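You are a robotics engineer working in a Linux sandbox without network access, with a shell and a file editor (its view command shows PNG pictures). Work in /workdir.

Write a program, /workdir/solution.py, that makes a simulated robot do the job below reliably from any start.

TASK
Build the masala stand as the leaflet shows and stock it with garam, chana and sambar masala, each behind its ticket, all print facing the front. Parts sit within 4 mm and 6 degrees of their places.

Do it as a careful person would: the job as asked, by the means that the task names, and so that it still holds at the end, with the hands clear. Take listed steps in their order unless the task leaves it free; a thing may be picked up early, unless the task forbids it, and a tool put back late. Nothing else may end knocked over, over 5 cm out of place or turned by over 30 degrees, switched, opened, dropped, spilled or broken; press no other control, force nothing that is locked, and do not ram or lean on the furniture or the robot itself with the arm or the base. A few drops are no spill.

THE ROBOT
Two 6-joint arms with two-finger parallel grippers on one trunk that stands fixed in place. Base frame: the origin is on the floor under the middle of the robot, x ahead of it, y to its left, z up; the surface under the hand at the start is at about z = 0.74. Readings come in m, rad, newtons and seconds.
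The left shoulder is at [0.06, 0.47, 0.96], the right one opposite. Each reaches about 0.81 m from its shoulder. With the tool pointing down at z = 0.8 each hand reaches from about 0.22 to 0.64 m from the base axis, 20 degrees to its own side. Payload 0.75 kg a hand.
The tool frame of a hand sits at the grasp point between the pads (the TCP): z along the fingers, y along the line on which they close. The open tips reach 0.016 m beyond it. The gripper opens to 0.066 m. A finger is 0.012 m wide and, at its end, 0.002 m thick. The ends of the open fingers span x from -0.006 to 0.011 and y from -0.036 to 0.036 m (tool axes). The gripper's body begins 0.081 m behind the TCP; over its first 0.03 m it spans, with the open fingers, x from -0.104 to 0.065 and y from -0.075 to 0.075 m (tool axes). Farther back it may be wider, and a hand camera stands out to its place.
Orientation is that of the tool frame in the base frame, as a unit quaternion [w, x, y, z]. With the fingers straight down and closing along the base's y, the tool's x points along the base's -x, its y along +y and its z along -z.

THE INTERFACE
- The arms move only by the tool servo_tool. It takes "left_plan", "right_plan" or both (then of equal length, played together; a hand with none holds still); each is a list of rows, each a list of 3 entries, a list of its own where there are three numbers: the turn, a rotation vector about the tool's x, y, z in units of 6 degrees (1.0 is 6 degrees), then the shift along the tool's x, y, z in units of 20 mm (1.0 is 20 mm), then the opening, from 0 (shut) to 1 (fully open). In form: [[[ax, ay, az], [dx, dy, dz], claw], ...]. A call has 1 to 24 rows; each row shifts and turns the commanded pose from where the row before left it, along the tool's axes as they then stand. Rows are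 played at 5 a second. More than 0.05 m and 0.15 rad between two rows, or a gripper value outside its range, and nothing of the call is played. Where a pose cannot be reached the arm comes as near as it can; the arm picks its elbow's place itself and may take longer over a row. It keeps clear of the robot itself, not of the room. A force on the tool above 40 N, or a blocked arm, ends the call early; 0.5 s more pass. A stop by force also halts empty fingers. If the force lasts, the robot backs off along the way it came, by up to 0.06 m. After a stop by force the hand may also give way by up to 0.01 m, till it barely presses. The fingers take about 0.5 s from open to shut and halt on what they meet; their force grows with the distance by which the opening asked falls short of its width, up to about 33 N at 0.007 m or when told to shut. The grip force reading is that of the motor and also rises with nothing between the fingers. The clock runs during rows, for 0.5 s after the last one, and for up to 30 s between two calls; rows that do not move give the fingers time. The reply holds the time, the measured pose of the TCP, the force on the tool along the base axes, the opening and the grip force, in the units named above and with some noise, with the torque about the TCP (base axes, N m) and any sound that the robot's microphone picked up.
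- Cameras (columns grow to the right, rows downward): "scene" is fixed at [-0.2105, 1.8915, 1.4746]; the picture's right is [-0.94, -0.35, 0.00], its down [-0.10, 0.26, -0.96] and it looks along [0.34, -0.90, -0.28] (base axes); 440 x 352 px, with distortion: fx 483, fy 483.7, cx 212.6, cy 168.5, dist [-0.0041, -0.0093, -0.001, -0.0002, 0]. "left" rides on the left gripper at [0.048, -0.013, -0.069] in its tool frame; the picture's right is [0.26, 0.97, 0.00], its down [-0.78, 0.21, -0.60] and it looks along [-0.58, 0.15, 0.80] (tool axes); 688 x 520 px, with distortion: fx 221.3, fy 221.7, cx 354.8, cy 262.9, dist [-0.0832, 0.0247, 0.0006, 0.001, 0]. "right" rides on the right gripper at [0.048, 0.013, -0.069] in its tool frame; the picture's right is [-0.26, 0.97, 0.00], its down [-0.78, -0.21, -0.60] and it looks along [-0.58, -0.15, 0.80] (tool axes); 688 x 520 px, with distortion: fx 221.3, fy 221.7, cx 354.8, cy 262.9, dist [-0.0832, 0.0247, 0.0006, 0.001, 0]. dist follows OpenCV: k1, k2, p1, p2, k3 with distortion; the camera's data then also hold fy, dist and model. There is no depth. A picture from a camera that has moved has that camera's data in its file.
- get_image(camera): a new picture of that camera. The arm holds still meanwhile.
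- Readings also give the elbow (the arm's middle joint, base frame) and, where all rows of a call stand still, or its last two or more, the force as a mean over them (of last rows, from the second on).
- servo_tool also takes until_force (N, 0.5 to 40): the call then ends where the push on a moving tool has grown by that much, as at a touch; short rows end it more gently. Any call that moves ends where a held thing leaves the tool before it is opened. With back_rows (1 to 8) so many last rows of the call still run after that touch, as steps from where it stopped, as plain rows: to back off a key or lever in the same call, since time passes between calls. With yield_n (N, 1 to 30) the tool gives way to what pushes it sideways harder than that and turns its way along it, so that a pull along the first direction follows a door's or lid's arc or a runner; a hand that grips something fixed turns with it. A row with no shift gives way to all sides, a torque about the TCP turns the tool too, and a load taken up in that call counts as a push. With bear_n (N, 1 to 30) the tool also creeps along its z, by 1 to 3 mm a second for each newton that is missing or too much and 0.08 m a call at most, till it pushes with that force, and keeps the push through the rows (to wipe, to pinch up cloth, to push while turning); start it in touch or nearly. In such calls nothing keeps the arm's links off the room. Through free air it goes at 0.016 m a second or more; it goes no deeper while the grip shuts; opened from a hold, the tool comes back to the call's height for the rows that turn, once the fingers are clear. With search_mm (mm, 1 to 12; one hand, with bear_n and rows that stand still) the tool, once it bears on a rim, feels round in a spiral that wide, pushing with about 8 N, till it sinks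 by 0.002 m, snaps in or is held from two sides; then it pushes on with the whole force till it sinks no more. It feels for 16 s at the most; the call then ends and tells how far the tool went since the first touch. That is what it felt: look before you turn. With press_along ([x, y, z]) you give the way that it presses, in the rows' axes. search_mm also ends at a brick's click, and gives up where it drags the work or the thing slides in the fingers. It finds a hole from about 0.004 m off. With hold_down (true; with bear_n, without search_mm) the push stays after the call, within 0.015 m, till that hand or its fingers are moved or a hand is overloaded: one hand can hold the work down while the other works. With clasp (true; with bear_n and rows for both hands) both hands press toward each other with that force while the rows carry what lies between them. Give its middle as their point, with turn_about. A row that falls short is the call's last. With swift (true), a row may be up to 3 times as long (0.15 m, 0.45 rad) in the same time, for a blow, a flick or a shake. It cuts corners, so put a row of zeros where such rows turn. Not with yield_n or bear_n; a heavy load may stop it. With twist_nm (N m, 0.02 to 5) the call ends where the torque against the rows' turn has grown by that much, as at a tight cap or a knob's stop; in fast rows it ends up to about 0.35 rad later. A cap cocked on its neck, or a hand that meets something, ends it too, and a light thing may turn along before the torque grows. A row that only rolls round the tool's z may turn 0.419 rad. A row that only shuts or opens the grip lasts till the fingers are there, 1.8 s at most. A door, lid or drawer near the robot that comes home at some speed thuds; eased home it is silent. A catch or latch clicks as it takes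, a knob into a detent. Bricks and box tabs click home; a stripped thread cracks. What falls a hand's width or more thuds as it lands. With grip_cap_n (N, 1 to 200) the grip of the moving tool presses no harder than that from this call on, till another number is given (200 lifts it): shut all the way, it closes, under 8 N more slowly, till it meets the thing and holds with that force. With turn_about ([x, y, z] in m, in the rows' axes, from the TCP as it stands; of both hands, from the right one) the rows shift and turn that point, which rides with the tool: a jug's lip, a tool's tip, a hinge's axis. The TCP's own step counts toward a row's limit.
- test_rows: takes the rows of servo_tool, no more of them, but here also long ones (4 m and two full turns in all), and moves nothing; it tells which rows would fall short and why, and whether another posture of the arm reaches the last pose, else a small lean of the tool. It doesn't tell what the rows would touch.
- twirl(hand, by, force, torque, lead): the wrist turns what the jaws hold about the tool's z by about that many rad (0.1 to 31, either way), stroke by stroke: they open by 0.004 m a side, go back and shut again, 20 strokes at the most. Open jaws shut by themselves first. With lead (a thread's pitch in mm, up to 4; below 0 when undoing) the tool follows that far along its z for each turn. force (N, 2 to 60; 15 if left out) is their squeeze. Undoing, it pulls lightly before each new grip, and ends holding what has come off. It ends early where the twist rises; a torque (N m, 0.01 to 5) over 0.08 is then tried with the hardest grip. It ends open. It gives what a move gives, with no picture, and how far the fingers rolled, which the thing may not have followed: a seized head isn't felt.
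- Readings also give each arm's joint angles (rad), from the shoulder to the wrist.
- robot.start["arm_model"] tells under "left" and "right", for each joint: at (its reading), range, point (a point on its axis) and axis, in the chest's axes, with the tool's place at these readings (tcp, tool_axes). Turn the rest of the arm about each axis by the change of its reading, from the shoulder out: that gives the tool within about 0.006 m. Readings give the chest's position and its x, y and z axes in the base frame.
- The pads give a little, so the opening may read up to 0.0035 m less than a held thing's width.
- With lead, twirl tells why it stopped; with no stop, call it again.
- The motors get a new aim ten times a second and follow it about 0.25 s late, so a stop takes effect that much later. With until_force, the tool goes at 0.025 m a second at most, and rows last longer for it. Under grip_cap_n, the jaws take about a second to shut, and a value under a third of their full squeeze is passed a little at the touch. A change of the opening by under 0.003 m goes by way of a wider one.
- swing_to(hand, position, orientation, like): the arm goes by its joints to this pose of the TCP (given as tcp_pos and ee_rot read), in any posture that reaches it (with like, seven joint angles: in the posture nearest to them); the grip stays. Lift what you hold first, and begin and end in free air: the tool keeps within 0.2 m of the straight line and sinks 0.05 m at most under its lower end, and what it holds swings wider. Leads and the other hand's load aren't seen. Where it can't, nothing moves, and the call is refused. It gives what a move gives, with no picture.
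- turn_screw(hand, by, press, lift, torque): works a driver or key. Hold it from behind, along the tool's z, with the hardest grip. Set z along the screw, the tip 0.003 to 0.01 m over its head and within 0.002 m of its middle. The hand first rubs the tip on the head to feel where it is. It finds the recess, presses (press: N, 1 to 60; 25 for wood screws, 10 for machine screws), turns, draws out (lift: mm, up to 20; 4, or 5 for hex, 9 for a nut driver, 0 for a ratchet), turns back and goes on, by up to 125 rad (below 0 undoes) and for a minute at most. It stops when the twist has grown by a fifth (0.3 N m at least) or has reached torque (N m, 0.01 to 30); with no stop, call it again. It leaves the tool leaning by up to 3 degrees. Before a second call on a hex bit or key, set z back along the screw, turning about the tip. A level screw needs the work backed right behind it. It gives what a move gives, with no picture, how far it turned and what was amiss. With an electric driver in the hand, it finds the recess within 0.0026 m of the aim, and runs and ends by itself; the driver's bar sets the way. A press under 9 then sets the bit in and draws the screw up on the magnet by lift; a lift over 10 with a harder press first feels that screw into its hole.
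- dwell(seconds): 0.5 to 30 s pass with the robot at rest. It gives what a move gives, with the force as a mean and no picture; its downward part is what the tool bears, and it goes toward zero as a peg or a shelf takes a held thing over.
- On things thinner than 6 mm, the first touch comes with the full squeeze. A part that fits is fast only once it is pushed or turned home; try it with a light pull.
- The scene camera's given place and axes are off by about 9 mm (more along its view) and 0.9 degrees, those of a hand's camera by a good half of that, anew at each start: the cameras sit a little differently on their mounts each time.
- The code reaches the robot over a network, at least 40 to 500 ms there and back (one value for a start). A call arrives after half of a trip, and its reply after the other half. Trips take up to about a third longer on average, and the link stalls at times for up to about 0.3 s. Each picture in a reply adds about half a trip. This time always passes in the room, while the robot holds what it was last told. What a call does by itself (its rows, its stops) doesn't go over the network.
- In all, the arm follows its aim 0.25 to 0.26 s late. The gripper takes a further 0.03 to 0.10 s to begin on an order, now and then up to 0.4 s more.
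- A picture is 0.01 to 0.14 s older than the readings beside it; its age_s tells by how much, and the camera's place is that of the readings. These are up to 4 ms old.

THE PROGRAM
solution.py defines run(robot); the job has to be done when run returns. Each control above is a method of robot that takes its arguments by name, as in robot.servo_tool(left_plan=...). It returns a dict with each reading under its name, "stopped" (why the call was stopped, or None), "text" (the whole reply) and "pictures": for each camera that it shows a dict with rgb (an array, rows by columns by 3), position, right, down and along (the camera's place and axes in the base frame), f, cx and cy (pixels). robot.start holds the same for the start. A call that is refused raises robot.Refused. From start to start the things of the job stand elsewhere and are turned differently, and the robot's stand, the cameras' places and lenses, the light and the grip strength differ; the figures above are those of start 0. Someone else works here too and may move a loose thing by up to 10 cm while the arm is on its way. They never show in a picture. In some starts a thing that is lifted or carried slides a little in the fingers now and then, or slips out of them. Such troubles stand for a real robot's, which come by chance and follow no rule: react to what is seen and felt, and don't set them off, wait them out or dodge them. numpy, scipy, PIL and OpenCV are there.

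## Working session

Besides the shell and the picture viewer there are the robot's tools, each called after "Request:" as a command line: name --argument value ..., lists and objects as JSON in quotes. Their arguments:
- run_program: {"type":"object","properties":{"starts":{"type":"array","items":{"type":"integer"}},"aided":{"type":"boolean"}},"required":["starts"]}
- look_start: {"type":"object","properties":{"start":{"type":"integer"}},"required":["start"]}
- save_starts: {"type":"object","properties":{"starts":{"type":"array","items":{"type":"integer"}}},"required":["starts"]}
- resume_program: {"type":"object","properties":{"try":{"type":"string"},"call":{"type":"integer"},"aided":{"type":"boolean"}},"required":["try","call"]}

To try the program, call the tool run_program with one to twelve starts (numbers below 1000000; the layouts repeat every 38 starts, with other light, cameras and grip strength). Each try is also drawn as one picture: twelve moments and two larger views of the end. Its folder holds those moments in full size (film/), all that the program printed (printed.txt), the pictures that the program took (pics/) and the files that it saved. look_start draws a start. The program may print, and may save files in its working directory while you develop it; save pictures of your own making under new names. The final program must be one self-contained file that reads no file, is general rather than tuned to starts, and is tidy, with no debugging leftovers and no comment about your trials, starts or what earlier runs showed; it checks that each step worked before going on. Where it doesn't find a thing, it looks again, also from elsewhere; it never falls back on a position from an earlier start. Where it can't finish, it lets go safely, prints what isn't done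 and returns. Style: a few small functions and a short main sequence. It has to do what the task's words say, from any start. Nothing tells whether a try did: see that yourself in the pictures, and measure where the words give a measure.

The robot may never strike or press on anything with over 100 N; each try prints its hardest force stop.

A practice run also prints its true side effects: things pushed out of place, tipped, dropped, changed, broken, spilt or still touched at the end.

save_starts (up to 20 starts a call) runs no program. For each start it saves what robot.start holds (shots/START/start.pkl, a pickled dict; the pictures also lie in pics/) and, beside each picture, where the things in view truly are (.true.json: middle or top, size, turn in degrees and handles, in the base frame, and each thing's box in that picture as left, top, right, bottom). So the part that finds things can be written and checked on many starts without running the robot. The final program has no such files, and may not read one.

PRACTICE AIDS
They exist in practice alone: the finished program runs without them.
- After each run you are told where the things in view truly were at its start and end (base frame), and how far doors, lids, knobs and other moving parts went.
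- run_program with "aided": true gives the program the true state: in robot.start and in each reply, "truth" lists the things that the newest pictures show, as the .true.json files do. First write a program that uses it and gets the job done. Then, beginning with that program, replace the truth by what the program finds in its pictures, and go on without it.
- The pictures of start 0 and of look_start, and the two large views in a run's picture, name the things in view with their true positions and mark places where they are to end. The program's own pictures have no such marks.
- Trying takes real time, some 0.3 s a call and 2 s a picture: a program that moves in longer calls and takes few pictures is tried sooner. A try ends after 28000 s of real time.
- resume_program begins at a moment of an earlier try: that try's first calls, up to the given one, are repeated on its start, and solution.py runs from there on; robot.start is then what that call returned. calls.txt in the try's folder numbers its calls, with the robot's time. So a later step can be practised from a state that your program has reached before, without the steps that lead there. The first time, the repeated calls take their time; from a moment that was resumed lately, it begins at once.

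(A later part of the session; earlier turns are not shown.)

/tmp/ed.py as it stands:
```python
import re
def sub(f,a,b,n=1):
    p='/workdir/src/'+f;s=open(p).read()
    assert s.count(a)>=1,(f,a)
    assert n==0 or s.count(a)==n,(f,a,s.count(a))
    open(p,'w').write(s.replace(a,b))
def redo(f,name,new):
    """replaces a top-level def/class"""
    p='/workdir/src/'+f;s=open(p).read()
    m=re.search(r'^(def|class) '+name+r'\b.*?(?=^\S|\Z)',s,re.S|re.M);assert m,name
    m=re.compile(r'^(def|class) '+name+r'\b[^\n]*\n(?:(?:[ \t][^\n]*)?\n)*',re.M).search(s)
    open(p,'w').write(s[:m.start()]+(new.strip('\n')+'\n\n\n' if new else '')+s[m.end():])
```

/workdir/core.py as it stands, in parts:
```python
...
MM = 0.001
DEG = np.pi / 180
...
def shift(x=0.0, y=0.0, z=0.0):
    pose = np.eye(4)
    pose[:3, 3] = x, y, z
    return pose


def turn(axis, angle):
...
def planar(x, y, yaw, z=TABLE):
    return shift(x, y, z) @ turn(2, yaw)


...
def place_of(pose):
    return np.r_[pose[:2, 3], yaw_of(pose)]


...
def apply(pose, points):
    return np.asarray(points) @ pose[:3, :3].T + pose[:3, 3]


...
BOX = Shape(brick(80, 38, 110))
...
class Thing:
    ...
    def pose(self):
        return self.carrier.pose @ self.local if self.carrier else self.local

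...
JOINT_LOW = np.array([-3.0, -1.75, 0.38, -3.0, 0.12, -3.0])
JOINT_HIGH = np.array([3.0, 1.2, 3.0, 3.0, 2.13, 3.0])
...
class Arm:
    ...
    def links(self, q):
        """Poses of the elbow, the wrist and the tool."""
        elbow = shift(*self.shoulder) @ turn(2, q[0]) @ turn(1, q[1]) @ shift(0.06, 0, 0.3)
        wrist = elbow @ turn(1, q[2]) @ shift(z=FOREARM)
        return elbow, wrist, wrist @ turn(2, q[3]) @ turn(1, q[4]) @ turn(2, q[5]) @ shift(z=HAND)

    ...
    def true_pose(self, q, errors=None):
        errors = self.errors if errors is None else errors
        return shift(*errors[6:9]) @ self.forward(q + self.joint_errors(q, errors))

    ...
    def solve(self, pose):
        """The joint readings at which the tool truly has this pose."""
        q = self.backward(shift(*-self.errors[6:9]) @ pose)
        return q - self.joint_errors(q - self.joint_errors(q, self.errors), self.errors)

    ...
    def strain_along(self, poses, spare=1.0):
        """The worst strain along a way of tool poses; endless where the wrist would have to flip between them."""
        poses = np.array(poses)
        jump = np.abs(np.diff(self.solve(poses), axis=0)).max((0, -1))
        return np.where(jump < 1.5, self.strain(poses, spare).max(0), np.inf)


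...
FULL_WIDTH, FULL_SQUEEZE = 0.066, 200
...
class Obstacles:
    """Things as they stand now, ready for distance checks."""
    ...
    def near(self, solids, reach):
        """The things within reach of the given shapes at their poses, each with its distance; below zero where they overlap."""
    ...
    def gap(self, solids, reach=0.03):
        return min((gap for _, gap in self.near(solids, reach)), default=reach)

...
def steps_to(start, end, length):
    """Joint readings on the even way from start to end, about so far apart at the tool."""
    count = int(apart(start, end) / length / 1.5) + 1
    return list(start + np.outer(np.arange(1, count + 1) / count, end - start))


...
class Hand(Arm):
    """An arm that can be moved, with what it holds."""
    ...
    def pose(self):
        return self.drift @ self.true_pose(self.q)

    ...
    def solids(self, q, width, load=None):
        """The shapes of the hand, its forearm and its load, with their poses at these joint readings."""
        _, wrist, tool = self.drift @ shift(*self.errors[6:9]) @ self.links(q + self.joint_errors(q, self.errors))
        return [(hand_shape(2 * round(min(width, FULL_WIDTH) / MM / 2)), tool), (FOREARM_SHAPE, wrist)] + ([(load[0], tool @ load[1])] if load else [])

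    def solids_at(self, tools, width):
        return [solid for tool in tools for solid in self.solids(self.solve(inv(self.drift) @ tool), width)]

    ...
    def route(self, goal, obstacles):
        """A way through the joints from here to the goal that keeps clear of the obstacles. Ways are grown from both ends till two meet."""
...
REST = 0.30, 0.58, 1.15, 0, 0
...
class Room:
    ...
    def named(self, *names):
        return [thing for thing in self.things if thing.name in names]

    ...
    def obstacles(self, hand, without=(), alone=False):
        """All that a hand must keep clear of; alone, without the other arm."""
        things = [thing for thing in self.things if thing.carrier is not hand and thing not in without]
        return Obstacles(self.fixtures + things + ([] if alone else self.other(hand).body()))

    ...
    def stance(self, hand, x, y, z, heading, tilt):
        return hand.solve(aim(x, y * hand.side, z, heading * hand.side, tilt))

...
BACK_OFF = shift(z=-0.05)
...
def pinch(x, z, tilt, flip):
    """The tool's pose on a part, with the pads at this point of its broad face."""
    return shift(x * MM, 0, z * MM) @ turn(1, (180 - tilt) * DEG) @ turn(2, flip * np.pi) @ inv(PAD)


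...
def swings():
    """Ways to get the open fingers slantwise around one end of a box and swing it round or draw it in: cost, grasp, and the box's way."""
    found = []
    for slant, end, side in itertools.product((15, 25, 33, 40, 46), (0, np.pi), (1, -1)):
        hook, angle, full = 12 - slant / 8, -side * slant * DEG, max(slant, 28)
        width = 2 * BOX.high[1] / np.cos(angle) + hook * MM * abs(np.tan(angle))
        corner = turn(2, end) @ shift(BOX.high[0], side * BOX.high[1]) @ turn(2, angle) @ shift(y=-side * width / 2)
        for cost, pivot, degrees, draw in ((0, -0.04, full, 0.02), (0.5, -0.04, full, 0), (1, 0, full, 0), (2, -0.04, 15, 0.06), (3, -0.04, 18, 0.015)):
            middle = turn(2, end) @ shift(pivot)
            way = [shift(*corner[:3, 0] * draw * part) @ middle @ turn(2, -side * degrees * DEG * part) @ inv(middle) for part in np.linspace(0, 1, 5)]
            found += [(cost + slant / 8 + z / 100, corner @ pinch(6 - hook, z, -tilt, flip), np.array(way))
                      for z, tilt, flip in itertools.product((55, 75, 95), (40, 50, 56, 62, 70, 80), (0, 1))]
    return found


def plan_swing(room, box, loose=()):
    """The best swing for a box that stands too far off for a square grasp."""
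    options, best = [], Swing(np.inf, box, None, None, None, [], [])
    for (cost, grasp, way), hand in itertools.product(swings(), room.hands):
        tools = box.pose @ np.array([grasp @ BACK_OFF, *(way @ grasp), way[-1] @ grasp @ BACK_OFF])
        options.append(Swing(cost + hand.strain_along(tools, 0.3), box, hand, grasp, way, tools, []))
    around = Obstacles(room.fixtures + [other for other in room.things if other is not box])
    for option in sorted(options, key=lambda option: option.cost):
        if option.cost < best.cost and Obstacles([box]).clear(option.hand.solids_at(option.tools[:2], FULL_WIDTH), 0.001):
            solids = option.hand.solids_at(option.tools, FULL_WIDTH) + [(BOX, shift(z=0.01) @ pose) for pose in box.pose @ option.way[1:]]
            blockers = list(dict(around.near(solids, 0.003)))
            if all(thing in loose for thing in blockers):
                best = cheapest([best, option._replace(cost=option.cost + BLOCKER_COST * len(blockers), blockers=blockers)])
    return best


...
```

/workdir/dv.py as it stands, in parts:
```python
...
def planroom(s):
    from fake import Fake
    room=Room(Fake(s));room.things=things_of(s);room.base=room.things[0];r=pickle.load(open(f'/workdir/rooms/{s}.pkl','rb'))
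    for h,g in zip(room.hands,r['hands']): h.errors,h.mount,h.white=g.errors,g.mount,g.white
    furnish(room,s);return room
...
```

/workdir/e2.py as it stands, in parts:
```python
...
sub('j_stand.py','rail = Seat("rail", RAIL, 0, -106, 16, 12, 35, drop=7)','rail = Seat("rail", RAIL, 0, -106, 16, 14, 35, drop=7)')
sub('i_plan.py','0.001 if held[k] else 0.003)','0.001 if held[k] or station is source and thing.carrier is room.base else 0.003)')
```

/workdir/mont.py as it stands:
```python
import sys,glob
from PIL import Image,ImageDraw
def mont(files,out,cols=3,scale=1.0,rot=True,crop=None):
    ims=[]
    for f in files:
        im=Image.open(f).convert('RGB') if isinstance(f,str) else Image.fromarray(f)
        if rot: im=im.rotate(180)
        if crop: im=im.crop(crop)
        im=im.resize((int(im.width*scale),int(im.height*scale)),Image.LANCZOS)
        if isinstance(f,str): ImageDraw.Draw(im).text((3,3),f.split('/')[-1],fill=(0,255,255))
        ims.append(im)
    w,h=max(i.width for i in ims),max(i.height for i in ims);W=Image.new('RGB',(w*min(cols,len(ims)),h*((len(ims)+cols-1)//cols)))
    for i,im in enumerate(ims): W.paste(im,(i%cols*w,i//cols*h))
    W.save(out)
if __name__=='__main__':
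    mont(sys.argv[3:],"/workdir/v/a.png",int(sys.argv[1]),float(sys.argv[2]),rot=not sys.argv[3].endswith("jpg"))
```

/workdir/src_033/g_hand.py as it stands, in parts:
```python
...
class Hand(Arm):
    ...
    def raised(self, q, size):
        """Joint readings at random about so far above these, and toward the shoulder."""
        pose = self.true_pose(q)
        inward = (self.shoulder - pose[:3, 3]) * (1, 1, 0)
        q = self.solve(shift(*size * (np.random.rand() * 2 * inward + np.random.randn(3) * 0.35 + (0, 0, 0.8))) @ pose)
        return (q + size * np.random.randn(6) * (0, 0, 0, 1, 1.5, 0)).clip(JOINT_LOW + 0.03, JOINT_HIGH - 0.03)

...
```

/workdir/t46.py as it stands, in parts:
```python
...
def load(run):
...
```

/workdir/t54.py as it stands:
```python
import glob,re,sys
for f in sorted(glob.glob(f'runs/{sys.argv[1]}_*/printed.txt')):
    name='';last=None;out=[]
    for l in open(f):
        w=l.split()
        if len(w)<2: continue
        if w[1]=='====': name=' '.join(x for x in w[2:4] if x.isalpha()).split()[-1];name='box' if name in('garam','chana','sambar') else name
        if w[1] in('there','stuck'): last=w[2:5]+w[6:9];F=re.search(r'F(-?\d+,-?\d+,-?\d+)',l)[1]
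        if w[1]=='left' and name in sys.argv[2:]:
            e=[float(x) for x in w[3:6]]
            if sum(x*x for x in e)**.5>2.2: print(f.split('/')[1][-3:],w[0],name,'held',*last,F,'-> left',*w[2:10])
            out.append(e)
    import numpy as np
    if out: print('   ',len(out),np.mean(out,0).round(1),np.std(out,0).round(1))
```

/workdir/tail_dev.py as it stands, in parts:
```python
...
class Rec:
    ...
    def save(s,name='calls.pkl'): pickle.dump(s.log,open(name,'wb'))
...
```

```bash
cd /workdir; sed -i 's#runs/032_\*#runs/{sys.argv.pop(1)}_*#; s#glob.glob(.runs#glob.glob(f\x27runs#' t48.py; python t48.py 033 divider rail ticket post sign box | cut -c1-200 | head -90; python t54.py 033 box ticket divider rail post sign
```

```text
divider
190 216 76[1] 70:-1 66:0 62:-1 53:1 43:-1 34:0 25:1 16:0 8:1 0:1 T-0 
190 256 76[1] 68:6 S68 ~60:-2 51:1 43:2 35:0 26:0 18:1 10:0 3:1 -0:5 S-0 
190 316 75[1] 66:-1 59:-1 46:-1 37:0 30:0 21:0 14:0 6:2 1:9 S-0 
190 354 75[1] 66:0 58:0 49:0 40:0 32:0 23:1 15:1 7:1 0:10 S-0 
196 190 74[2] 66:-1 58:0 49:-1 40:0 32:0 24:0 16:0 8:1 -0:5 T0 
196 228 74[2] 64:0 55:-1 47:-1 40:0 31:-1 23:0 14:0 6:-1 0:3 T0 
196 268 77[-2] 70:3 61:4 53:4 44:3 35:4 28:5 20:4 12:4 2:5 T2 
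196 301 77[1] 65:0 56:1 48:1 40:1 32:2 24:2 15:2 7:2 -0:7 S-1 
200 245 76[0] 67:3 66:13 S68 ~67:1 S67 ~60:0 49:1 39:1 28:1 18:2 8:1 4:3 -1:5 T-0 
200 287 74[1] 67:9 S68 ~62:-1 56:-2 46:0 36:-1 27:0 18:0 8:0 -0:5 T-0 
200 346 74[2] 66:0 58:-1 48:-2 39:-1 33:2 23:-1 16:2 12:8 S14/3° ~8:-2 0:0 T1 
200 384 74[1] 67:2 66:15 S66/2° ~63:-2 59:0 49:1 38:0 28:0 18:1 8:1 -2:1 T-0 
202 194 73[1] 65:-1 58:0 50:0 42:0 34:0 26:-1 18:2 9:1 1:2 T-0 
202 237 69[0] 63:0 56:0 47:1 41:1 34:0 30:2 25:4 20:5 15:6 S15 ~8:-3 -0:3 T-0 
202 298 76[1] 72:-1 66:13 S69 ~63:0 53:-2 42:0 31:-1 23:0 15:1 8:1 -0:7 S-0 
202 361 75[-1] 66:0 60:3 50:2 43:2 35:1 27:2 19:3 9:3 1:4 T2 
rail
190 392 20[0] 12:2 6:1 T6 
196 339 20[0] 10:1 7:2 T7 
200 434 22[0] 15:1 9:1 T9 
202 405 22[-2] 16:3 15:6 S14 ~16:1 S15 ~9:3 T8 
ticket
190 426 18[1] 11:3 2:1 T1 
190 455 20[1] 12:7 S11 ~11:5 S11 ~11:3 S11 ~11:10 S12 ~3:-4 1:6 S-1/2° 
190 498 20[-2] 13:5 5:4 0:12 S-1 
196 374 19[2] 10:0 1:0 T0 
196 402 20[2] 10:0 1:5 S-1 
196 434 21[2] 13:0 8:-1 -1:7 S-2 
200 468 19[2] 7:-2 1:6 T1 
200 503 17[2] 7:-1 -0:3 T-0 
200 536 19[1] 9:-1 0:0 T1 
202 453 26[2] 20:-1 12:10 S11 ~9:-1 S8 0:1 T-2 
202 487 18[2] 13:0 13:6 S12 ~10:1 S10/-3° ~2:-6 T-0 
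202 534 19[2] 11:4 2:0 -1:3 T2 
post
190 956 49[2] 39:0 27:-1 18:-1 10:0 1:2 T-1 
190 989 57[1] 49:1 44:-1 39:0 30:1 20:1 12:0 3:1 0:7 S-0 
196 957 57[1] 49:-1 47:0 S46 46:3 S46 46:3 S46 45:4 S46 45:2 S46 34:1 24:1 14:1 2:0 T1 
196 1004 54[1] 48:-1 41:0 33:1 25:1 16:1 9:1 -0:0 T0 
200 1014 52[1] 43:1 34:1 25:1 15:0 6:1 -2:2 T-3 
200 1048 57[2] 45:0 37:0 30:-1 22:0 14:0 6:0 -0:4 T0 
202 953 55[1] 44:-1 35:-1 27:1 17:0 8:1 -1:0 T1 
202 1011 58[2] 49:-1 45:-1 34:0 23:0 12:0 2:-1 T2 
sign
190 1034 29[-1] 22:1 14:1 4:1 1:12 S2 
196 1044 28[-1] 22:1 14:0 7:1 2:1 -1:1 S-0 
200 1082 24[0] 17:2 12:0 4:0 1:0 S1 
202 1045 23[0] 14:-2 7:-2 2:0 T2 
box
190 530 70[0] 62:1 54:1 T54 46:2 39:1 30:1 22:2 14:1 6:1 -1:7 S-0 
190 569 74[0] 62:0 52:1 T52 43:1 32:1 23:2 13:1 2:1 -1:5 S-0 
190 645 67[1] 61:-1 59:3 S57 56:5 S57/-2° 55:8 S56/-5° ~48:-2 T50 47:-1 38:1 32:5 31:14 S32 ~23:-1 18:0 7:-1 -0:5 S-0 
190 858 58[-1] 57:0 S57 53:1 40:0 T40 33:1 29:1 23:2 15:2 8:2 0:2 T1 
196 467 72[1] 63:0 54:1 T54 45:0 36:1 26:0 17:0 7:1 -1:6 S-1 
196 506 69[0] 61:0 58:0 S58 49:0 T50 42:1 35:1 27:1 20:2 11:2 3:2 -1:4 T-0 
196 587 66[0] 63:0 53:0 51:1 S52 47:1 41:1 34:1 27:1 19:1 11:0 3:2 -0:8 S-0 
196 634 73[0] 67:0 57:2 53:2 47:1 T47 43:2 36:2 29:1 18:0 11:1 3:1 -0:6 S0 
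196 677 64[0] 56:-2 56:1 S56 48:-2 T48 45:1 41:1 34:1 27:1 19:0 12:1 5:1 0:6 S0 
200 567 69[-1] 61:-1 56:1 50:0 T50 43:1 35:2 28:1 20:3 13:2 4:2 -1:9 S-2 
200 644 73[-1] 68:-1 61:2 52:1 T52 47:2 40:2 33:3 25:2 17:3 9:2 2:2 -1:11 S-1 
200 686 73[0] 64:-1 60:2 54:1 52:0 S52 48:1 42:2 36:1 27:0 19:2 11:1 3:1 -0:4 T0 
200 727 66[1] 58:0 55:7 S56/5° ~57:2 S58/4° ~51:-3 T51 44:0 37:0 29:0 22:0 14:0 7:0 -1:0 T-0 
200 773 66[0] 61:0 56:1 48:1 T48 42:1 35:1 25:-1 20:1 11:0 2:0 -0:4 S0 
200 898 62[1] 54:0 49:0 42:1 40:0 S40 34:0 26:1 16:-1 12:0 4:1 -1:5 T-1 
202 565 72[-2] 70:3 S70 54:3 T53 49:4 44:3 38:4 30:3 22:3 14:3 6:3 -1:8 S-1 
202 607 70[1] 61:0 52:0 T52 43:1 35:0 28:0 19:0 10:1 3:1 -0:8 S-0 
202 646 73[2] 67:0 58:-1 53:-1 T53 46:-1 39:-1 31:-1 23:0 14:0 6:-2 -1:8 S-0 
202 846 55[1] 46:0 40:0 T39 33:0 26:0 18:-1 9:-1 2:-1 -1:13 S-1 
190 674 box held 0.6 0.4 -0.4 0.1 0.3 -0.4 2,-1,6 -> left 0.57 3.3 1.7 -2.0 | 0.5 -1.2 -1.4
190 786 box held -1.1 0.7 -0.2 0.2 0.9 0.0 1,1,1 -> left 0.93 0.3 2.8 -0.4 | 0.9 -0.0 0.4
    20 [ 0.2  0.6 -0.2] [1.  0.9 0.5]
196 928 box held -3.1 2.1 -0.8 0.9 0.9 0.3 0,-1,4 -> left 0.88 -1.5 1.6 -0.8 | -0.5 -0.4 0.0
196 1055 sign held -0.6 1.6 -0.4 0.4 -0.2 0.5 -3,-2,0 -> left 0.92 -0.6 2.5 -0.9 | 0.5 -0.1 0.2
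    20 [-0.1  0.3 -0.3] [0.7 1.  0.4]
200 750 box held 1.1 -0.0 -0.0 0.5 -0.8 -0.4 1,-1,1 -> left 0.84 -2.1 -1.7 -0.1 | -1.0 0.5 -0.6
200 831 box held -4.1 0.5 -0.4 0.6 0.6 -0.3 1,1,1 -> left 0.60 -2.7 -0.7 0.0 | -0.9 0.1 0.3
200 970 box held -4.4 -0.6 0.2 0.3 1.1 -0.1 0,1,3 -> left 0.75 -2.3 -0.4 0.0 | -0.3 -0.4 -0.2
    20 [-0.4  0.2 -0.1] [1.1 0.9 0.3]
202 748 box held 1.5 -2.0 -0.2 0.7 -0.1 -0.4 -2,3,2 -> left 0.86 -2.8 -2.8 -0.2 | 0.0 0.7 -0.1
202 788 box held 2.0 2.0 -0.5 -0.1 -0.3 0.0 0,-0,6 -> left 0.82 0.4 2.3 -0.4 | -0.2 0.4 0.6
202 1054 sign held 0.0 -1.0 2.1 0.7 -0.4 -0.3 7,-4,-0 -> left 0.86 1.2 2.5 -0.0 | 2.5 -0.2 0.1
    20 [-0.1  0.4  0. ] [1.  1.2 0.2]
```

```bash
cd /workdir; awk '$1>=796 && $1<=826' runs/033_start196/printed.txt | cut -c1-190; cat > t57.py <<'E'
from replay import *
np.set_printoptions(precision=2,suppress=True)
class U(pickle.Unpickler):
    def persistent_load(s,k): return getattr(core,k)
room=U(open('runs/033_start196/t823.pkl','rb')).load()
L,R=room.hands
obs=room.obstacles(R)
print(R.q,R.pose[:3,3],R.pose[:3,2],R.width,L.q,L.pose[:3,3],L.pose[:3,2])
print([(t.name,round(g*1e3)) for t,g in obs.near(R.solids(R.q,R.width),.04)])
goal=room.stance(R,*REST);print(goal,[(t.name,round(g*1e3)) for t,g in obs.near(R.solids(goal,R.width),.04)])
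import time
for k in range(4):
    t=time.time()
    try: r=R.route(goal,obs);print(len(r),time.time()-t)
    except Trouble: print('no',time.time()-t)
E
OMP_NUM_THREADS=1 python t57.py
```

```text
796 o140 r d11/10 chan*:0.46/78
796 meet -3.4 0.9 1.1 | 0.1 -0.1 -0.5 l:w36.7 F1,1,-3
801 plan 5.5 chana rl (-18,2,91,camup) (0,95,40,camup)
808 o141 r d1/3 chan*:0.53/70
808 slid chana 0.87 -5.4 0.7 5.7 | 0.0 -0.3 0.0
814 o142 l d4/9 chan*:0.82/101
814 meet -0.7 4.2 3.9 | -0.3 -0.2 0.5 r:w36.4 F-3,-5,-0
816 o143 l d3/15 chan*:0.49/98
816 meet -10.4 -3.3 -2.0 | -0.4 -0.6 1.2 r:w36.4 F-3,-5,-0
818 o144 l d3/20 chan*:0.71/98
818 meet -8.8 -8.9 -2.4 | 0.2 -0.6 0.0 r:w36.4 F-3,-5,-0
823 plan 0.5 chana l (-9,89,39,camup)
823 TROUBLE the right hand finds no clear way || 
823 plan 0.5 chana l (-9,89,39,camup)
823 TROUBLE the right hand finds no clear way || 
823 plan 0.5 chana l (-9,89,39,camup)
823 TROUBLE the right hand finds no clear way || 
823 plan 0.5 chana l (-9,89,39,camup)
823 TROUBLE the right hand finds no clear way || 
823 plan 0.5 chana l (-9,89,39,camup)
[ 1.29  0.69  1.5  -1.96  2.02 -1.08] [ 0.35 -0.1   1.08] [ 0.74 -0.43  0.51] 0.0618 [-1.23  0.8   0.25  0.64  1.19  2.52] [ 0.38 -0.11  1.18] [ 0.77 -0.44 -0.47]
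[('garam', 38), ('chana', 22), ('chana', 40), ('chana', 28), ('sambar', 36), ('left', 31)]
[-0.41 -0.27  1.55 -0.04  1.83 -0.41] []
no 3.7265448570251465
49 1.7127573490142822
no 3.5938103199005127
no 3.0992705821990967
```

```bash
cd /workdir; cat >> t57.py <<'E'
def variant(up,side):
    def raised(self, q, size):
        pose = self.true_pose(q)
        inward = (self.shoulder - pose[:3, 3]) * (1, 1, 0)
        q = self.solve(shift(*size * (np.random.rand() * 2 * inward + np.random.randn(3) * side + (0, 0, up()))) @ pose)
        return (q + size * np.random.randn(6) * (0, 0, 0, 1, 1.5, 0)).clip(JOINT_LOW + 0.03, JOINT_HIGH - 0.03)
    return raised
for name,v in dict(u=variant(lambda:np.random.uniform(-.3,1.3),.35),z=variant(lambda:0,.35),c=variant(lambda:np.random.choice([0,.8,.8]),.35)).items():
    Hand.raised=v;out=[]
    for k in range(8):
        t=time.time()
        try: r=R.route(goal,obs);out.append(f'{len(r)}/{time.time()-t:.1f}')
        except Trouble: out.append('no')
    print(name,*out,flush=True)
for q in steps_to(R.q,goal,.05): print(R.true_pose(q)[:3,3],R.true_pose(q)[:3,2],[(t.name,round(g*1e3)) for t,g in obs.near(R.solids(q,R.width),.02)])
print(R.links(R.q)[1][:3,3])
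E
sed -i 's/^for k in range(4):/for k in range(0):/' t57.py; OMP_NUM_THREADS=1 python t57.py | cut -c1-200
```

```text
[ 1.29  0.69  1.5  -1.96  2.02 -1.08] [ 0.35 -0.1   1.08] [ 0.74 -0.43  0.51] 0.0618 [-1.23  0.8   0.25  0.64  1.19  2.52] [ 0.38 -0.11  1.18] [ 0.77 -0.44 -0.47]
[('garam', 38), ('chana', 22), ('chana', 40), ('chana', 28), ('sambar', 36), ('left', 31)]
[-0.41 -0.27  1.55 -0.04  1.83 -0.41] []
u 61/1.4 53/0.3 50/0.9 56/0.7 61/2.3 49/1.7 49/1.2 55/2.0
z 53/0.6 54/1.0 63/1.5 55/1.0 49/1.2 51/0.8 56/1.1 50/1.5
c 50/1.8 49/1.7 50/1.3 55/1.1 50/1.6 60/0.8 48/2.3 51/2.8
[ 0.37 -0.12  1.08] [ 0.72 -0.51  0.46] [('chana', -2)]
[ 0.39 -0.15  1.09] [ 0.7  -0.59  0.41] [('chana', -13)]
[ 0.4  -0.18  1.09] [ 0.66 -0.67  0.35] [('chana', -15)]
[ 0.42 -0.21  1.09] [ 0.61 -0.74  0.29] [('chana', -17)]
[ 0.43 -0.23  1.1 ] [ 0.56 -0.8   0.23] [('chana', -16), ('left', 19)]
[ 0.44 -0.26  1.1 ] [ 0.5  -0.85  0.16] [('chana', -17), ('chana', 11)]
[ 0.44 -0.29  1.1 ] [ 0.44 -0.89  0.1 ] [('chana', -20), ('chana', -13)]
[ 0.44 -0.32  1.1 ] [ 0.38 -0.93  0.03] [('chana', -19), ('chana', -28)]
[ 0.45 -0.34  1.1 ] [ 0.31 -0.95 -0.03] [('chana', -14), ('chana', -21), ('left', 19)]
[ 0.45 -0.37  1.1 ] [ 0.24 -0.97 -0.1 ] [('chana', -4), ('chana', -19), ('left', 11)]
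[ 0.44 -0.39  1.1 ] [ 0.17 -0.97 -0.17] [('chana', 8), ('chana', -14), ('left', 18)]
[ 0.44 -0.41  1.1 ] [ 0.11 -0.97 -0.24] [('chana', 1)]
[ 0.44 -0.43  1.1 ] [ 0.04 -0.95 -0.3 ] [('chana', 19)]
[ 0.43 -0.45  1.1 ] [-0.02 -0.93 -0.37] []
[ 0.42 -0.47  1.1 ] [-0.08 -0.9  -0.43] []
[ 0.42 -0.48  1.1 ] [-0.13 -0.86 -0.49] []
[ 0.41 -0.5   1.1 ] [-0.17 -0.81 -0.55] []
[ 0.4  -0.51  1.1 ] [-0.21 -0.76 -0.61] []
[ 0.39 -0.52  1.1 ] [-0.24 -0.71 -0.67] []
[ 0.38 -0.53  1.1 ] [-0.26 -0.65 -0.72] []
[ 0.37 -0.54  1.1 ] [-0.28 -0.58 -0.76] []
[ 0.36 -0.55  1.1 ] [-0.28 -0.52 -0.81] []
[ 0.36 -0.56  1.11] [-0.28 -0.45 -0.85] []
[ 0.35 -0.56  1.11] [-0.27 -0.39 -0.88] []
[ 0.34 -0.57  1.11] [-0.25 -0.32 -0.91] []
[ 0.33 -0.57  1.12] [-0.22 -0.26 -0.94] []
[ 0.32 -0.57  1.12] [-0.19 -0.2  -0.96] []
[ 0.32 -0.58  1.13] [-0.15 -0.14 -0.98] []
[ 0.31 -0.58  1.14] [-0.11 -0.09 -0.99] []
[ 0.31 -0.58  1.14] [-0.05 -0.04 -1.  ] []
[ 0.3  -0.58  1.15] [-0.  0. -1.] []
[ 0.2  -0.01  0.98]
```

```bash
cd /workdir; python - <<'E'
from ed import *
sub('g_hand.py','''        """Joint readings at random about so far above these, and toward the shoulder."""''','''        """Joint readings at random about so far from these, mostly upward and toward the shoulder."""''')
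sub('g_hand.py','np.random.randn(3) * 0.35 + (0, 0, 0.8))) @ pose)','np.random.randn(3) * 0.35 + (0, 0, np.random.uniform(-0.3, 1.4)))) @ pose)')
E
sh build.sh; OMP_NUM_THREADS=1 timeout 200 python t31.py 36 | cut -c1-600; grep -n "def planroom" -A40 dv.py | head -70
```

```text
36 0.701 r r 0.577 [gather] (inf) [TROUBLE STUCK no way is found to bring the sambar] |D r r r r |R r |G r w0.38 r w0.43 r w0.23 r l lr l l (inf) [swung] lr l lr (inf) [TROUBLE STUCK no way is found to bring the sambar] 0.577 [gather] (inf) [TROUBLE STUCK no way is found to bring the sambar] (inf) [TROUBLE STUCK no way is found to bring the sambar] FAILED 39s
60:def planroom(s):
61-    from fake import Fake
62-    room=Room(Fake(s));room.things=things_of(s);room.base=room.things[0];r=pickle.load(open(f'/workdir/rooms/{s}.pkl','rb'))
63-    for h,g in zip(room.hands,r['hands']): h.errors,h.mount,h.white=g.errors,g.mount,g.white
64-    furnish(room,s);return room
65-def furnish(room,s):
66-    room.base=room.things[0];room.table=Thing('table',TABLE_TOP,pickle.load(open('/workdir/rooms/tables.pkl','rb'))[s]);room.things.append(Thing('leaflet',LEAFLET,room.table.pose@shift(.13,.395,0)))
67-    for t,n in zip(sorted(room.named('ticket'),key=lambda t:t.pose[0,3]),('sambar','garam','chana')): t.name=n+' ticket'
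```

Request:
look_start --start 36

```text
time_s: 0.0
left_tcp_pos: [0.3441, 0.0852, 1.0239]
left_ee_rot: [-0.004, 0.001, 1.0, 0.004]
left_wrist_force: [0.2, -0.9, 0.4]
left_moment: [-0.02, -0.07, 0.01]
left_grip_width: 0.066
left_grasp_force: 0.0
left_joint angles: [0.934, 0.438, 0.0, 1.075, 0.002, 1.641, 0.932]
left_elbow: [0.171, 0.3245, 1.2054]
right_tcp_pos: [0.3651, -0.253, 1.0722]
right_ee_rot: [-0.004, -0.001, 1.0, -0.003]
right_wrist_force: [0.8, -0.5, 1.0]
right_moment: [0.01, -0.02, 0.0]
right_grip_width: 0.0658
right_grasp_force: 0.0
right_joint angles: [0.62, 0.059, 0.0, 1.459, 0.0, 1.635, 0.616]
right_elbow: [0.1253, -0.4246, 1.2569]
chest position: [0.0001, 0.0, 0.96]
chest axes: [[1.0, 0.0, 0.0], [0.0, 1.0, 0.0], [0.0, 0.0, 1.0]]
pictures: runs/034_start36/pics/000_scene.png, runs/034_start36/pics/000_right.png, runs/034_start36/pics/000_left.png
```

```bash
cd /workdir; cat > t58.py <<'E'
from dv import *
import core
np.set_printoptions(precision=3,suppress=True)
room=planroom(36)
im=np.full((900,1500,3),255,np.uint8)
px=lambda p:np.int32(np.c_[750-p[:,1]*1000,950-p[:,0]*1000])
for t in room.things+[room.table]:
    P=apply(t.pose,t.shape.corners);cv2.polylines(im,[cv2.convexHull(px(P))],True,(0,0,0),1);cv2.putText(im,t.name[:4],tuple(px(t.pose[None,:3,3])[0]),0,.4,(200,0,0))
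    if t.shape is BOX: print(t.name,place_of(t.pose)*(1,1,1/DEG),[round(float(np.hypot(*(t.pose[:2,3]-h.shoulder[:2]))),3) for h in room.hands])
for h in room.hands: cv2.circle(im,tuple(px(h.shoulder[None])[0]),5,(0,0,255),-1)
Image.fromarray(im).save('v/a.png')
E
OMP_NUM_THREADS=1 python t58.py
```

```text
other [ 0.429  0.156 88.674] [0.484, 0.727]
other [ 0.572  0.273 89.364] [0.548, 0.902]
garam [   0.529    0.166 -102.406] [0.559, 0.79]
garam [ 0.569 -0.551 54.422] [1.141, 0.516]
garam [  0.344   0.3   143.302] [0.331, 0.821]
chana [0.612 0.161 2.583] [0.633, 0.838]
chana [0.478 0.354 7.773] [0.433, 0.924]
chana [  0.337   0.1   166.426] [0.462, 0.633]
sambar [  0.436   0.272 -97.656] [0.425, 0.832]
sambar [ 0.674  0.276 61.107] [0.644, 0.966]
sambar [  0.734   0.117 -93.61 ] [0.761, 0.894]Traceback (most recent call last):
  File "/workdir/t58.py", line 11, in <module>
    Image.fromarray(im).save('v/a.png')
    ^^^^^
NameError: name 'Image' is not defined. Did you mean: 'ndimage'?
```

View /workdir/v/a.png

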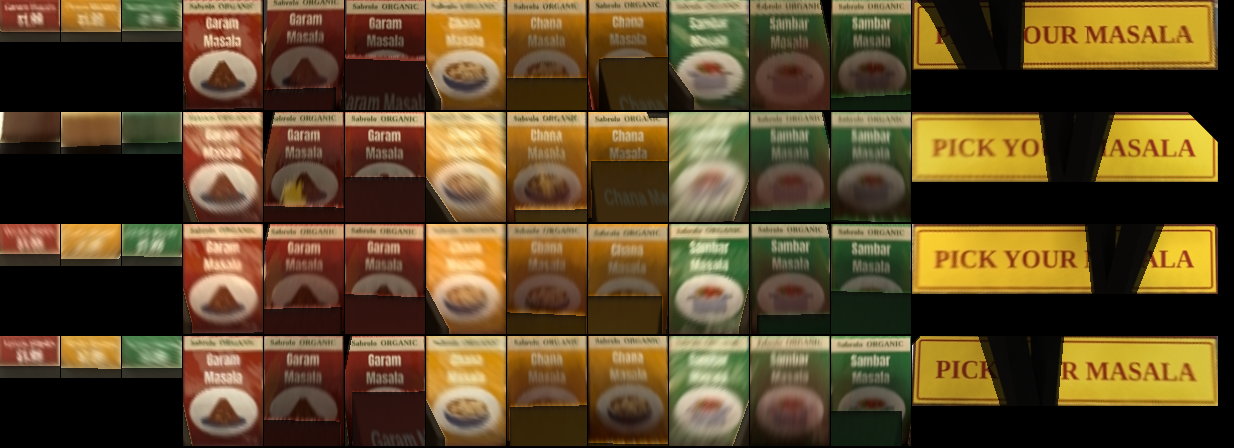

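View /workdir/runs/034_start36/pics/000_scene.png

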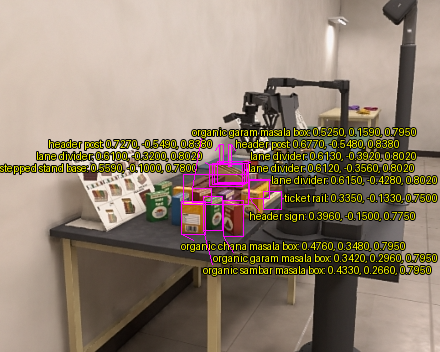

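```bash
cd /workdir; sed -i "s/Image.fromarray(im).save('v\/a.png')/cv2.imwrite('v\/a.png',im)/" t58.py; OMP_NUM_THREADS=1 python t58.py >/dev/null
```

```text
(no output)
```

View /workdir/v/a.png

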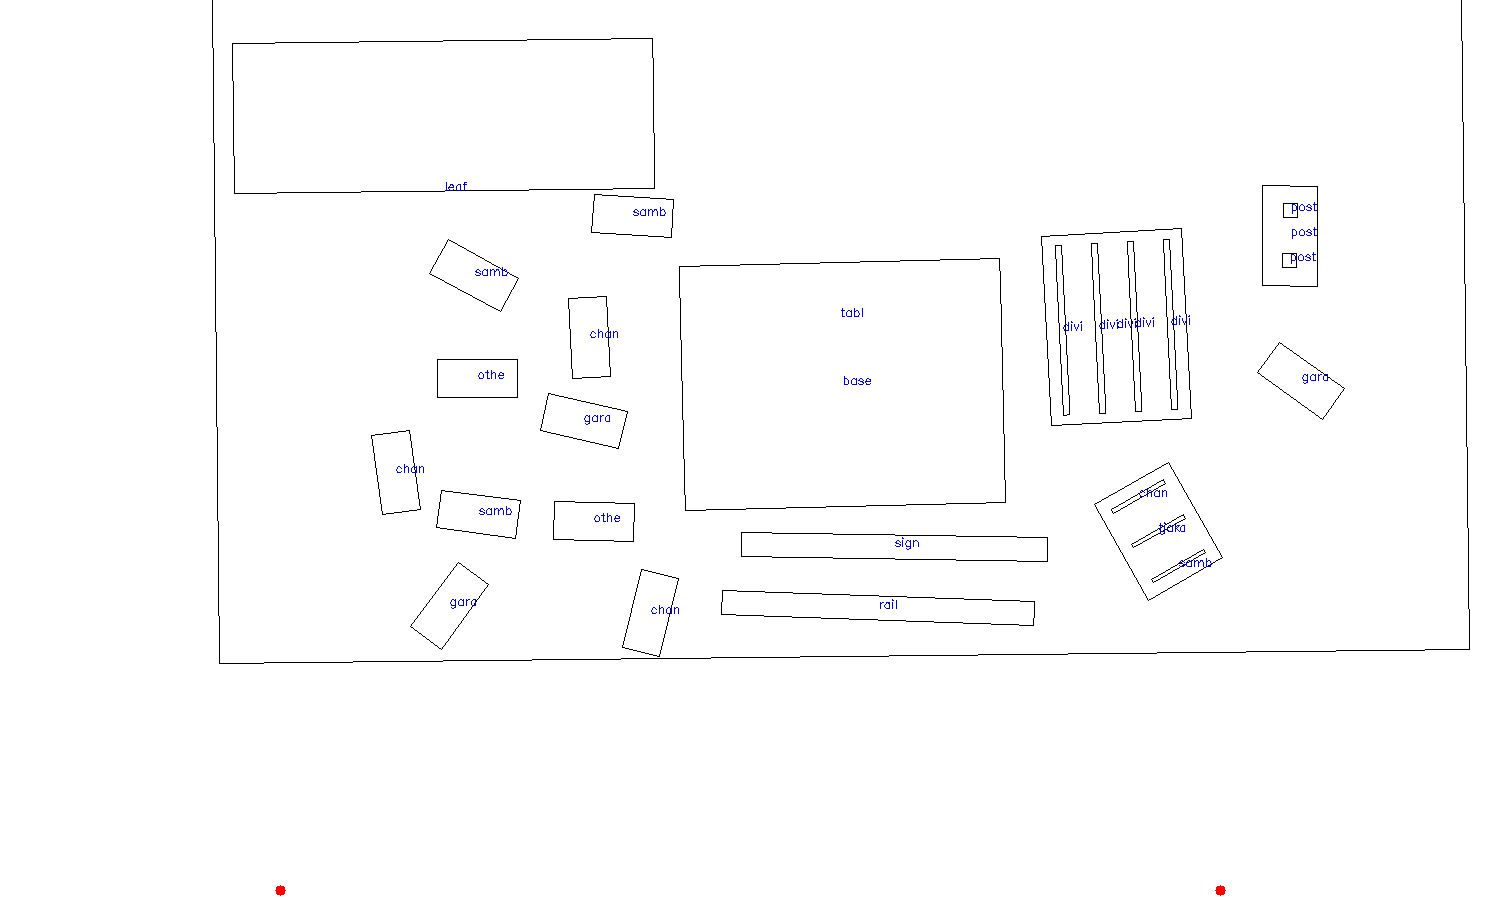

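```bash
cd /workdir; cat > t59.py <<'E'
from dv import *
import core
np.set_printoptions(precision=2,suppress=True,linewidth=200)
room=planroom(36)
box=max(room.named('sambar'),key=lambda t:t.pose[0,3]);hand=room.hands[0]
room.base.local=planar(.39,-.10,-np.pi/2)
room.things=[t for t in room.things if t is box or t.name in('other','leaflet','base')]
around = Obstacles(room.fixtures + [other for other in room.things if other is not box])
res=[]
for slant,z,tilt,flip,end in itertools.product((40,46,50),(55,75,95,103),(50,56,62,66,70,75,80,90),(0,1),(0,np.pi)):
  for side in (1,-1):
    hook, angle = 12 - slant / 8, -side * slant * DEG
    width = 2 * BOX.high[1] / np.cos(angle) + hook * MM * abs(np.tan(angle))
    corner = turn(2, end) @ shift(BOX.high[0], side * BOX.high[1]) @ turn(2, angle) @ shift(y=-side * width / 2)
    g=corner @ pinch(6 - hook, z, -tilt, flip);tools=box.pose@np.array([g@BACK_OFF,g])
    s=hand.strain_along(tools,.3)
    if np.isfinite(s):
        so=hand.solids_at(tools,FULL_WIDTH)
        print(slant,z,tilt,flip,f'w{width*1e3:.0f}',round(float(s),1),hand.solve(tools[1]),'self',round(Obstacles([box]).gap(so)*1e3,1),{t.name:round(g*1e3,1) for t,g in sorted(around.near(so,.01),key=lambda x:-x[1])})
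E
OMP_NUM_THREADS=1 python t59.py | cut -c1-170 | head -70
```

```text
46 95 56 0 w61 1.5 [-0.37  1.17  0.63 -0.81  0.55 -2.15] self 0.8 {'other': np.float64(-15.9)}
46 95 62 0 w61 1.3 [-0.36  1.14  0.76 -1.15  0.46 -1.8 ] self 0.8 {'other': np.float64(-19.1)}
46 95 62 1 w61 1.3 [-0.36  1.15  0.73 -1.11  0.47  1.29] self 0.9 {'other': np.float64(6.4)}
46 95 66 0 w61 1.2 [-0.35  1.14  0.81 -1.4   0.44 -1.55] self 0.9 {'other': np.float64(-18.1)}
46 95 66 1 w61 1.2 [-0.35  1.14  0.79 -1.36  0.44  1.55] self 1.0 {'other': np.float64(5.3)}
46 95 70 0 w61 1.2 [-0.35  1.15  0.85 -1.65  0.45 -1.31] self 1.0 {'other': np.float64(-18.6)}
46 95 70 1 w61 1.2 [-0.35  1.14  0.83 -1.62  0.45  1.79] self 1.1 {'other': np.float64(5.0)}
46 95 75 0 w61 1.2 [-0.34  1.17  0.87 -1.9   0.5  -1.07] self 1.1 {'other': np.float64(-18.8)}
46 95 75 1 w61 1.2 [-0.35  1.16  0.87 -1.88  0.49  2.05] self 1.3 {'other': np.float64(-3.8)}
46 103 56 0 w61 1.4 [-0.37  1.16  0.64 -0.79  0.56 -2.16] self 0.8 {'other': np.float64(-9.2)}
46 103 56 1 w61 1.6 [-0.37  1.17  0.59 -0.75  0.58  0.93] self 0.8 {}
46 103 62 0 w61 1.2 [-0.36  1.13  0.76 -1.13  0.46 -1.83] self 0.8 {'other': np.float64(-22.0)}
46 103 62 1 w61 1.2 [-0.36  1.13  0.73 -1.09  0.47  1.27] self 0.9 {}
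46 103 66 0 w61 1.2 [-0.35  1.12  0.82 -1.38  0.44 -1.58] self 0.9 {'other': np.float64(-18.7)}
46 103 66 1 w61 1.2 [-0.35  1.13  0.8  -1.34  0.44  1.52] self 1.0 {'other': np.float64(3.9)}
46 103 70 0 w61 1.1 [-0.35  1.13  0.86 -1.63  0.45 -1.33] self 1.0 {'other': np.float64(-18.6)}
46 103 70 1 w61 1.1 [-0.35  1.13  0.84 -1.59  0.45  1.77] self 1.1 {'other': np.float64(5.0)}
46 103 75 0 w61 1.2 [-0.34  1.15  0.88 -1.89  0.49 -1.08] self 1.1 {'other': np.float64(-18.8)}
46 103 75 1 w61 1.1 [-0.35  1.14  0.88 -1.86  0.49  2.03] self 1.3 {'other': np.float64(2.2)}
46 103 80 0 w61 1.2 [-0.34  1.17  0.89 -2.08  0.56 -0.9 ] self 1.2 {'table': np.float64(5.5), 'other': np.float64(-18.5)}
46 103 80 1 w61 1.2 [-0.34  1.16  0.89 -2.07  0.55  2.23] self 1.5 {'other': np.float64(-12.2)}
50 75 62 0 w66 1.4 [-0.38  1.16  0.8  -1.22  0.35 -1.76] self -0.9 {'other': np.float64(-20.2)}
50 75 62 1 w66 1.5 [-0.38  1.16  0.77 -1.17  0.36  1.32] self -0.8 {'other': np.float64(-1.5)}
50 75 66 0 w66 1.4 [-0.38  1.16  0.85 -1.55  0.35 -1.44] self -0.8 {'other': np.float64(-18.9)}
50 75 66 1 w66 1.4 [-0.38  1.16  0.83 -1.5   0.35  1.65] self -0.7 {'other': np.float64(-2.3)}
50 75 70 0 w66 1.4 [-0.38  1.17  0.88 -1.83  0.37 -1.15] self -0.8 {'table': np.float64(5.9), 'other': np.float64(-18.3)}
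50 75 70 1 w66 1.4 [-0.38  1.16  0.87 -1.8   0.37  1.95] self -0.6 {'other': np.float64(-6.7)}
50 95 56 0 w66 1.3 [-0.39  1.14  0.7  -0.76  0.46 -2.23] self -0.9 {'other': np.float64(-17.3)}
50 95 56 1 w66 1.4 [-0.39  1.15  0.66 -0.71  0.48  0.86] self -0.9 {}
50 95 62 0 w66 1.2 [-0.38  1.12  0.81 -1.16  0.36 -1.83] self -0.9 {'other': np.float64(-20.4)}
50 95 62 1 w66 1.3 [-0.38  1.12  0.79 -1.11  0.37  1.26] self -0.8 {'other': np.float64(3.6)}
50 95 66 0 w66 1.2 [-0.38  1.12  0.87 -1.48  0.35 -1.51] self -0.8 {'other': np.float64(-21.5)}
50 95 66 1 w66 1.2 [-0.38  1.11  0.85 -1.43  0.35  1.58] self -0.7 {'other': np.float64(-2.3)}
50 95 70 0 w66 1.2 [-0.38  1.12  0.9  -1.78  0.37 -1.21] self -0.8 {'other': np.float64(-19.8)}
50 95 70 1 w66 1.2 [-0.38  1.12  0.89 -1.74  0.36  1.88] self -0.6 {'other': np.float64(-2.6)}
50 95 75 0 w66 1.2 [-0.37  1.14  0.93 -2.07  0.43 -0.93] self -0.6 {'other': np.float64(-18.9)}
50 95 75 1 w66 1.2 [-0.37  1.13  0.92 -2.04  0.42  2.18] self -0.4 {'other': np.float64(-6.9)}
50 95 80 0 w66 1.2 [-0.37  1.17  0.93 -2.26  0.51 -0.75] self -0.5 {'table': np.float64(-2.5), 'other': np.float64(-21.0)}
50 95 80 1 w66 1.3 [-0.37  1.16  0.93 -2.25  0.5   2.38] self -0.2 {'other': np.float64(-17.1)}
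50 103 56 0 w66 1.3 [-0.39  1.13  0.7  -0.74  0.47 -2.25] self -0.9 {'other': np.float64(-10.7)}
50 103 56 1 w66 1.4 [-0.39  1.14  0.66 -0.7   0.49  0.85] self -0.9 {}
50 103 62 0 w66 1.2 [-0.38  1.1   0.82 -1.13  0.37 -1.86] self -0.9 {'other': np.float64(-18.5)}
50 103 62 1 w66 1.2 [-0.38  1.11  0.79 -1.08  0.38  1.23] self -0.8 {'other': np.float64(7.7)}
50 103 66 0 w66 1.2 [-0.38  1.1   0.87 -1.45  0.35 -1.54] self -0.8 {'other': np.float64(-20.9)}
50 103 66 1 w66 1.2 [-0.38  1.1   0.85 -1.4   0.35  1.54] self -0.7 {'other': np.float64(0.8)}
50 103 70 0 w66 1.1 [-0.38  1.1   0.91 -1.75  0.37 -1.24] self -0.8 {'other': np.float64(-20.0)}
50 103 70 1 w66 1.1 [-0.38  1.1   0.89 -1.71  0.36  1.85] self -0.6 {'other': np.float64(-2.6)}
50 103 75 0 w66 1.1 [-0.37  1.12  0.94 -2.05  0.42 -0.95] self -0.6 {'other': np.float64(-18.9)}
50 103 75 1 w66 1.1 [-0.37  1.11  0.93 -2.02  0.42  2.16] self -0.4 {'other': np.float64(-2.0)}
50 103 80 0 w66 1.2 [-0.37  1.15  0.95 -2.25  0.5  -0.76] self -0.5 {'table': np.float64(5.5), 'other': np.float64(-17.4)}
50 103 80 1 w66 1.2 [-0.37  1.14  0.95 -2.23  0.5   2.37] self -0.2 {'other': np.float64(-12.2)}
```

```bash
cd /workdir; python - <<'E'
from ed import *
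sub('i_plan.py','itertools.product((55, 75, 95), (40, 50, 56, 62, 70, 80), (0, 1))','itertools.product((55, 75, 95, 103), (40, 50, 56, 62, 70, 80), (0, 1))')
sub('i_plan.py','option.tools[:2], FULL_WIDTH), 0.001)','option.tools[:2], FULL_WIDTH), 0.0005)')
E
sh build.sh; cat > t60.py <<'E'
from dv import *
import core
np.set_printoptions(precision=2,suppress=True,linewidth=200)
room=planroom(36)
box=max(room.named('sambar'),key=lambda t:t.pose[0,3])
room.base.local=planar(.39,-.10,-np.pi/2)
room.things=[t for t in room.things if t is box or t.name in('other','leaflet','base')]
around = Obstacles(room.fixtures + [other for other in room.things if other is not box])
for (cost, grasp, way), hand in itertools.product(swings(), room.hands):
    tools = box.pose @ np.array([grasp @ BACK_OFF, *(way @ grasp), way[-1] @ grasp @ BACK_OFF])
    s=hand.strain_along(tools,.3)
    if np.isfinite(s) and grasp[2,0]*0==0:
        so=hand.solids_at(tools,FULL_WIDTH);b={t.name:round(float(g)*1e3,1) for t,g in sorted(around.near(so,.01),key=lambda x:-x[1])}
        c={t.name:round(float(g)*1e3,1) for t,g in sorted(around.near([(BOX, shift(z=0.01) @ pose) for pose in box.pose @ way[1:]],.01),key=lambda x:-x[1])}
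        if min(b.values(),default=9)>-8: print(round(cost,2),round(np.degrees(np.arccos(-grasp[2,2]))),round(float(s),1),b,c)
print(plan_swing(room,box).cost)
E
OMP_NUM_THREADS=1 python t60.py | head -40;  OMP_NUM_THREADS=1 timeout 200 python t31.py 36 | cut -c1-600
```

```text
6.78 56 1.6 {} {'table': 10.0}
7.28 56 1.6 {} {'table': 10.0}
7.78 56 1.6 {} {'table': 10.0, 'leaflet': -5.5}
8.366556059507019
36 0.701 r r 0.577 |D r r r r |R r |G r w0.38 r w0.43 r w0.23 r l lr l l (inf) [swung] lr l lr (inf) [swung] lr |P r r w0.50 |S r 46s
```

```bash
cd /workdir; grep -n "note(" src/*.py | cut -c1-170; cat src/y_dev.py; cat mk.sh build.sh; awk 'length>150' core.py | wc -l; awk 'length>140' core.py | wc -l; awk 'length>120' core.py | wc -l
```

```text
src/h_room.py:221:    note("surveyed", views_all=views)
src/k_act.py:43:    note("observe", views=views, room=room, hits=hits)
src/k_act.py:47:        note("slid", before=before, thing=thing, fit=fit)
src/k_act.py:63:    note(f"place {thing.name} {fit:.2f}", error=to_vector(inv(before) @ thing.pose))
src/k_act.py:85:    note(f"relocated {thing.name} {found} on {thing.carrier and thing.carrier.name} tilt {np.arccos(thing.pose[2, 2].clip(-1, 1)) / DEG:.0f}", error=to_ve
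src/k_act.py:100:    note(f"witness {score:.2f}")
src/k_act.py:144:    note("at grasp", error=to_vector(inv(thing.pose @ grasp) @ hand.pose))
src/k_act.py:163:    note(f"rack {wood.sum() / (len(wood) + 10):.2f} {len(wood)}")
src/k_act.py:192:    note("hooked", error=to_vector(inv(box.pose @ grasp) @ hand.pose))
src/k_act.py:194:    note("swung", error=to_vector(inv(box.pose @ way[-1] @ grasp) @ hand.pose))
src/k_act.py:223:    note("down", error=to_vector(inv(station.pose) @ thing.pose))
src/k_act.py:227:    note("set", error=to_vector(inv(station.pose) @ thing.pose))
src/k_act.py:241:        note("meet", error=to_vector(inv(thing.pose @ grasp @ last) @ taker.pose))
src/k_act.py:255:        note(f"plan {best.cost:.1f} " + best.thing.name + " " + "".join(hand.name[0] for hand, _ in best.chain) + "".join(" !" + thing.name for thing in 
src/k_act.py:297:            note("in the way")
src/k_act.py:304:        note("pulled", error=to_vector(inv(planar(*place)) @ base.pose))
src/l_seat.py:30:        note("hover", error=to_vector(error))
src/l_seat.py:51:        note("sweep" if catches else "down", error=offset(), bias=bias)
src/l_seat.py:56:            note("stuck" if pressed or slow else "there", error=offset())
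src/l_seat.py:77:    note("sits", error=error)
src/l_seat.py:87:    note(f"left {fit:.2f}", error=to_vector(inv(goal) @ thing.pose))
src/l_seat.py:100:    note("above", error=to_vector(inv(seat.goal(room.base, thing.pose)) @ thing.pose))
src/l_seat.py:101:    note(f"facing {facing(thing, [each.view for each in room.hands], room.scene()) if thing.shape in PRINTS else 0:.1f}")
src/l_seat.py:127:    note("inspect " + " ".join(f"{thing.name[:3]}:{share(hit):.2f}/{len(hit)}" for thing, hit in hits.items()), views_all=views)
src/m_job.py:23:            note("TROUBLE " + str(newest))
src/m_job.py:33:        note("TROUBLE STUCK " + str(reason))
src/m_job.py:61:        note(f"stretch {stretch_at(room, place_of(room.base.pose))[0]:.3f}")
src/m_job.py:65:        note(f"pull {hand.name} {wall} to {way[-1].round(3).tolist()} {stretch_at(room, way[-1])[0]:.3f} {[thing.name for thing in loose]}")
src/m_job.py:77:            note("gather")
src/m_job.py:86:            note("seat", seat=seat)
src/m_job.py:111:    note("start", room=room)
src/y_dev.py:1:def note(*words, **more):
def note(*words, **more):
    NOTE(*words, **more)


def NOTE(*words, **more):
    pass
cd /workdir; sh build.sh; cat core.py tail_dev.py > solution.py
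cat /workdir/src/[a-y]_*.py > /workdir/core.py
8
21
109
```

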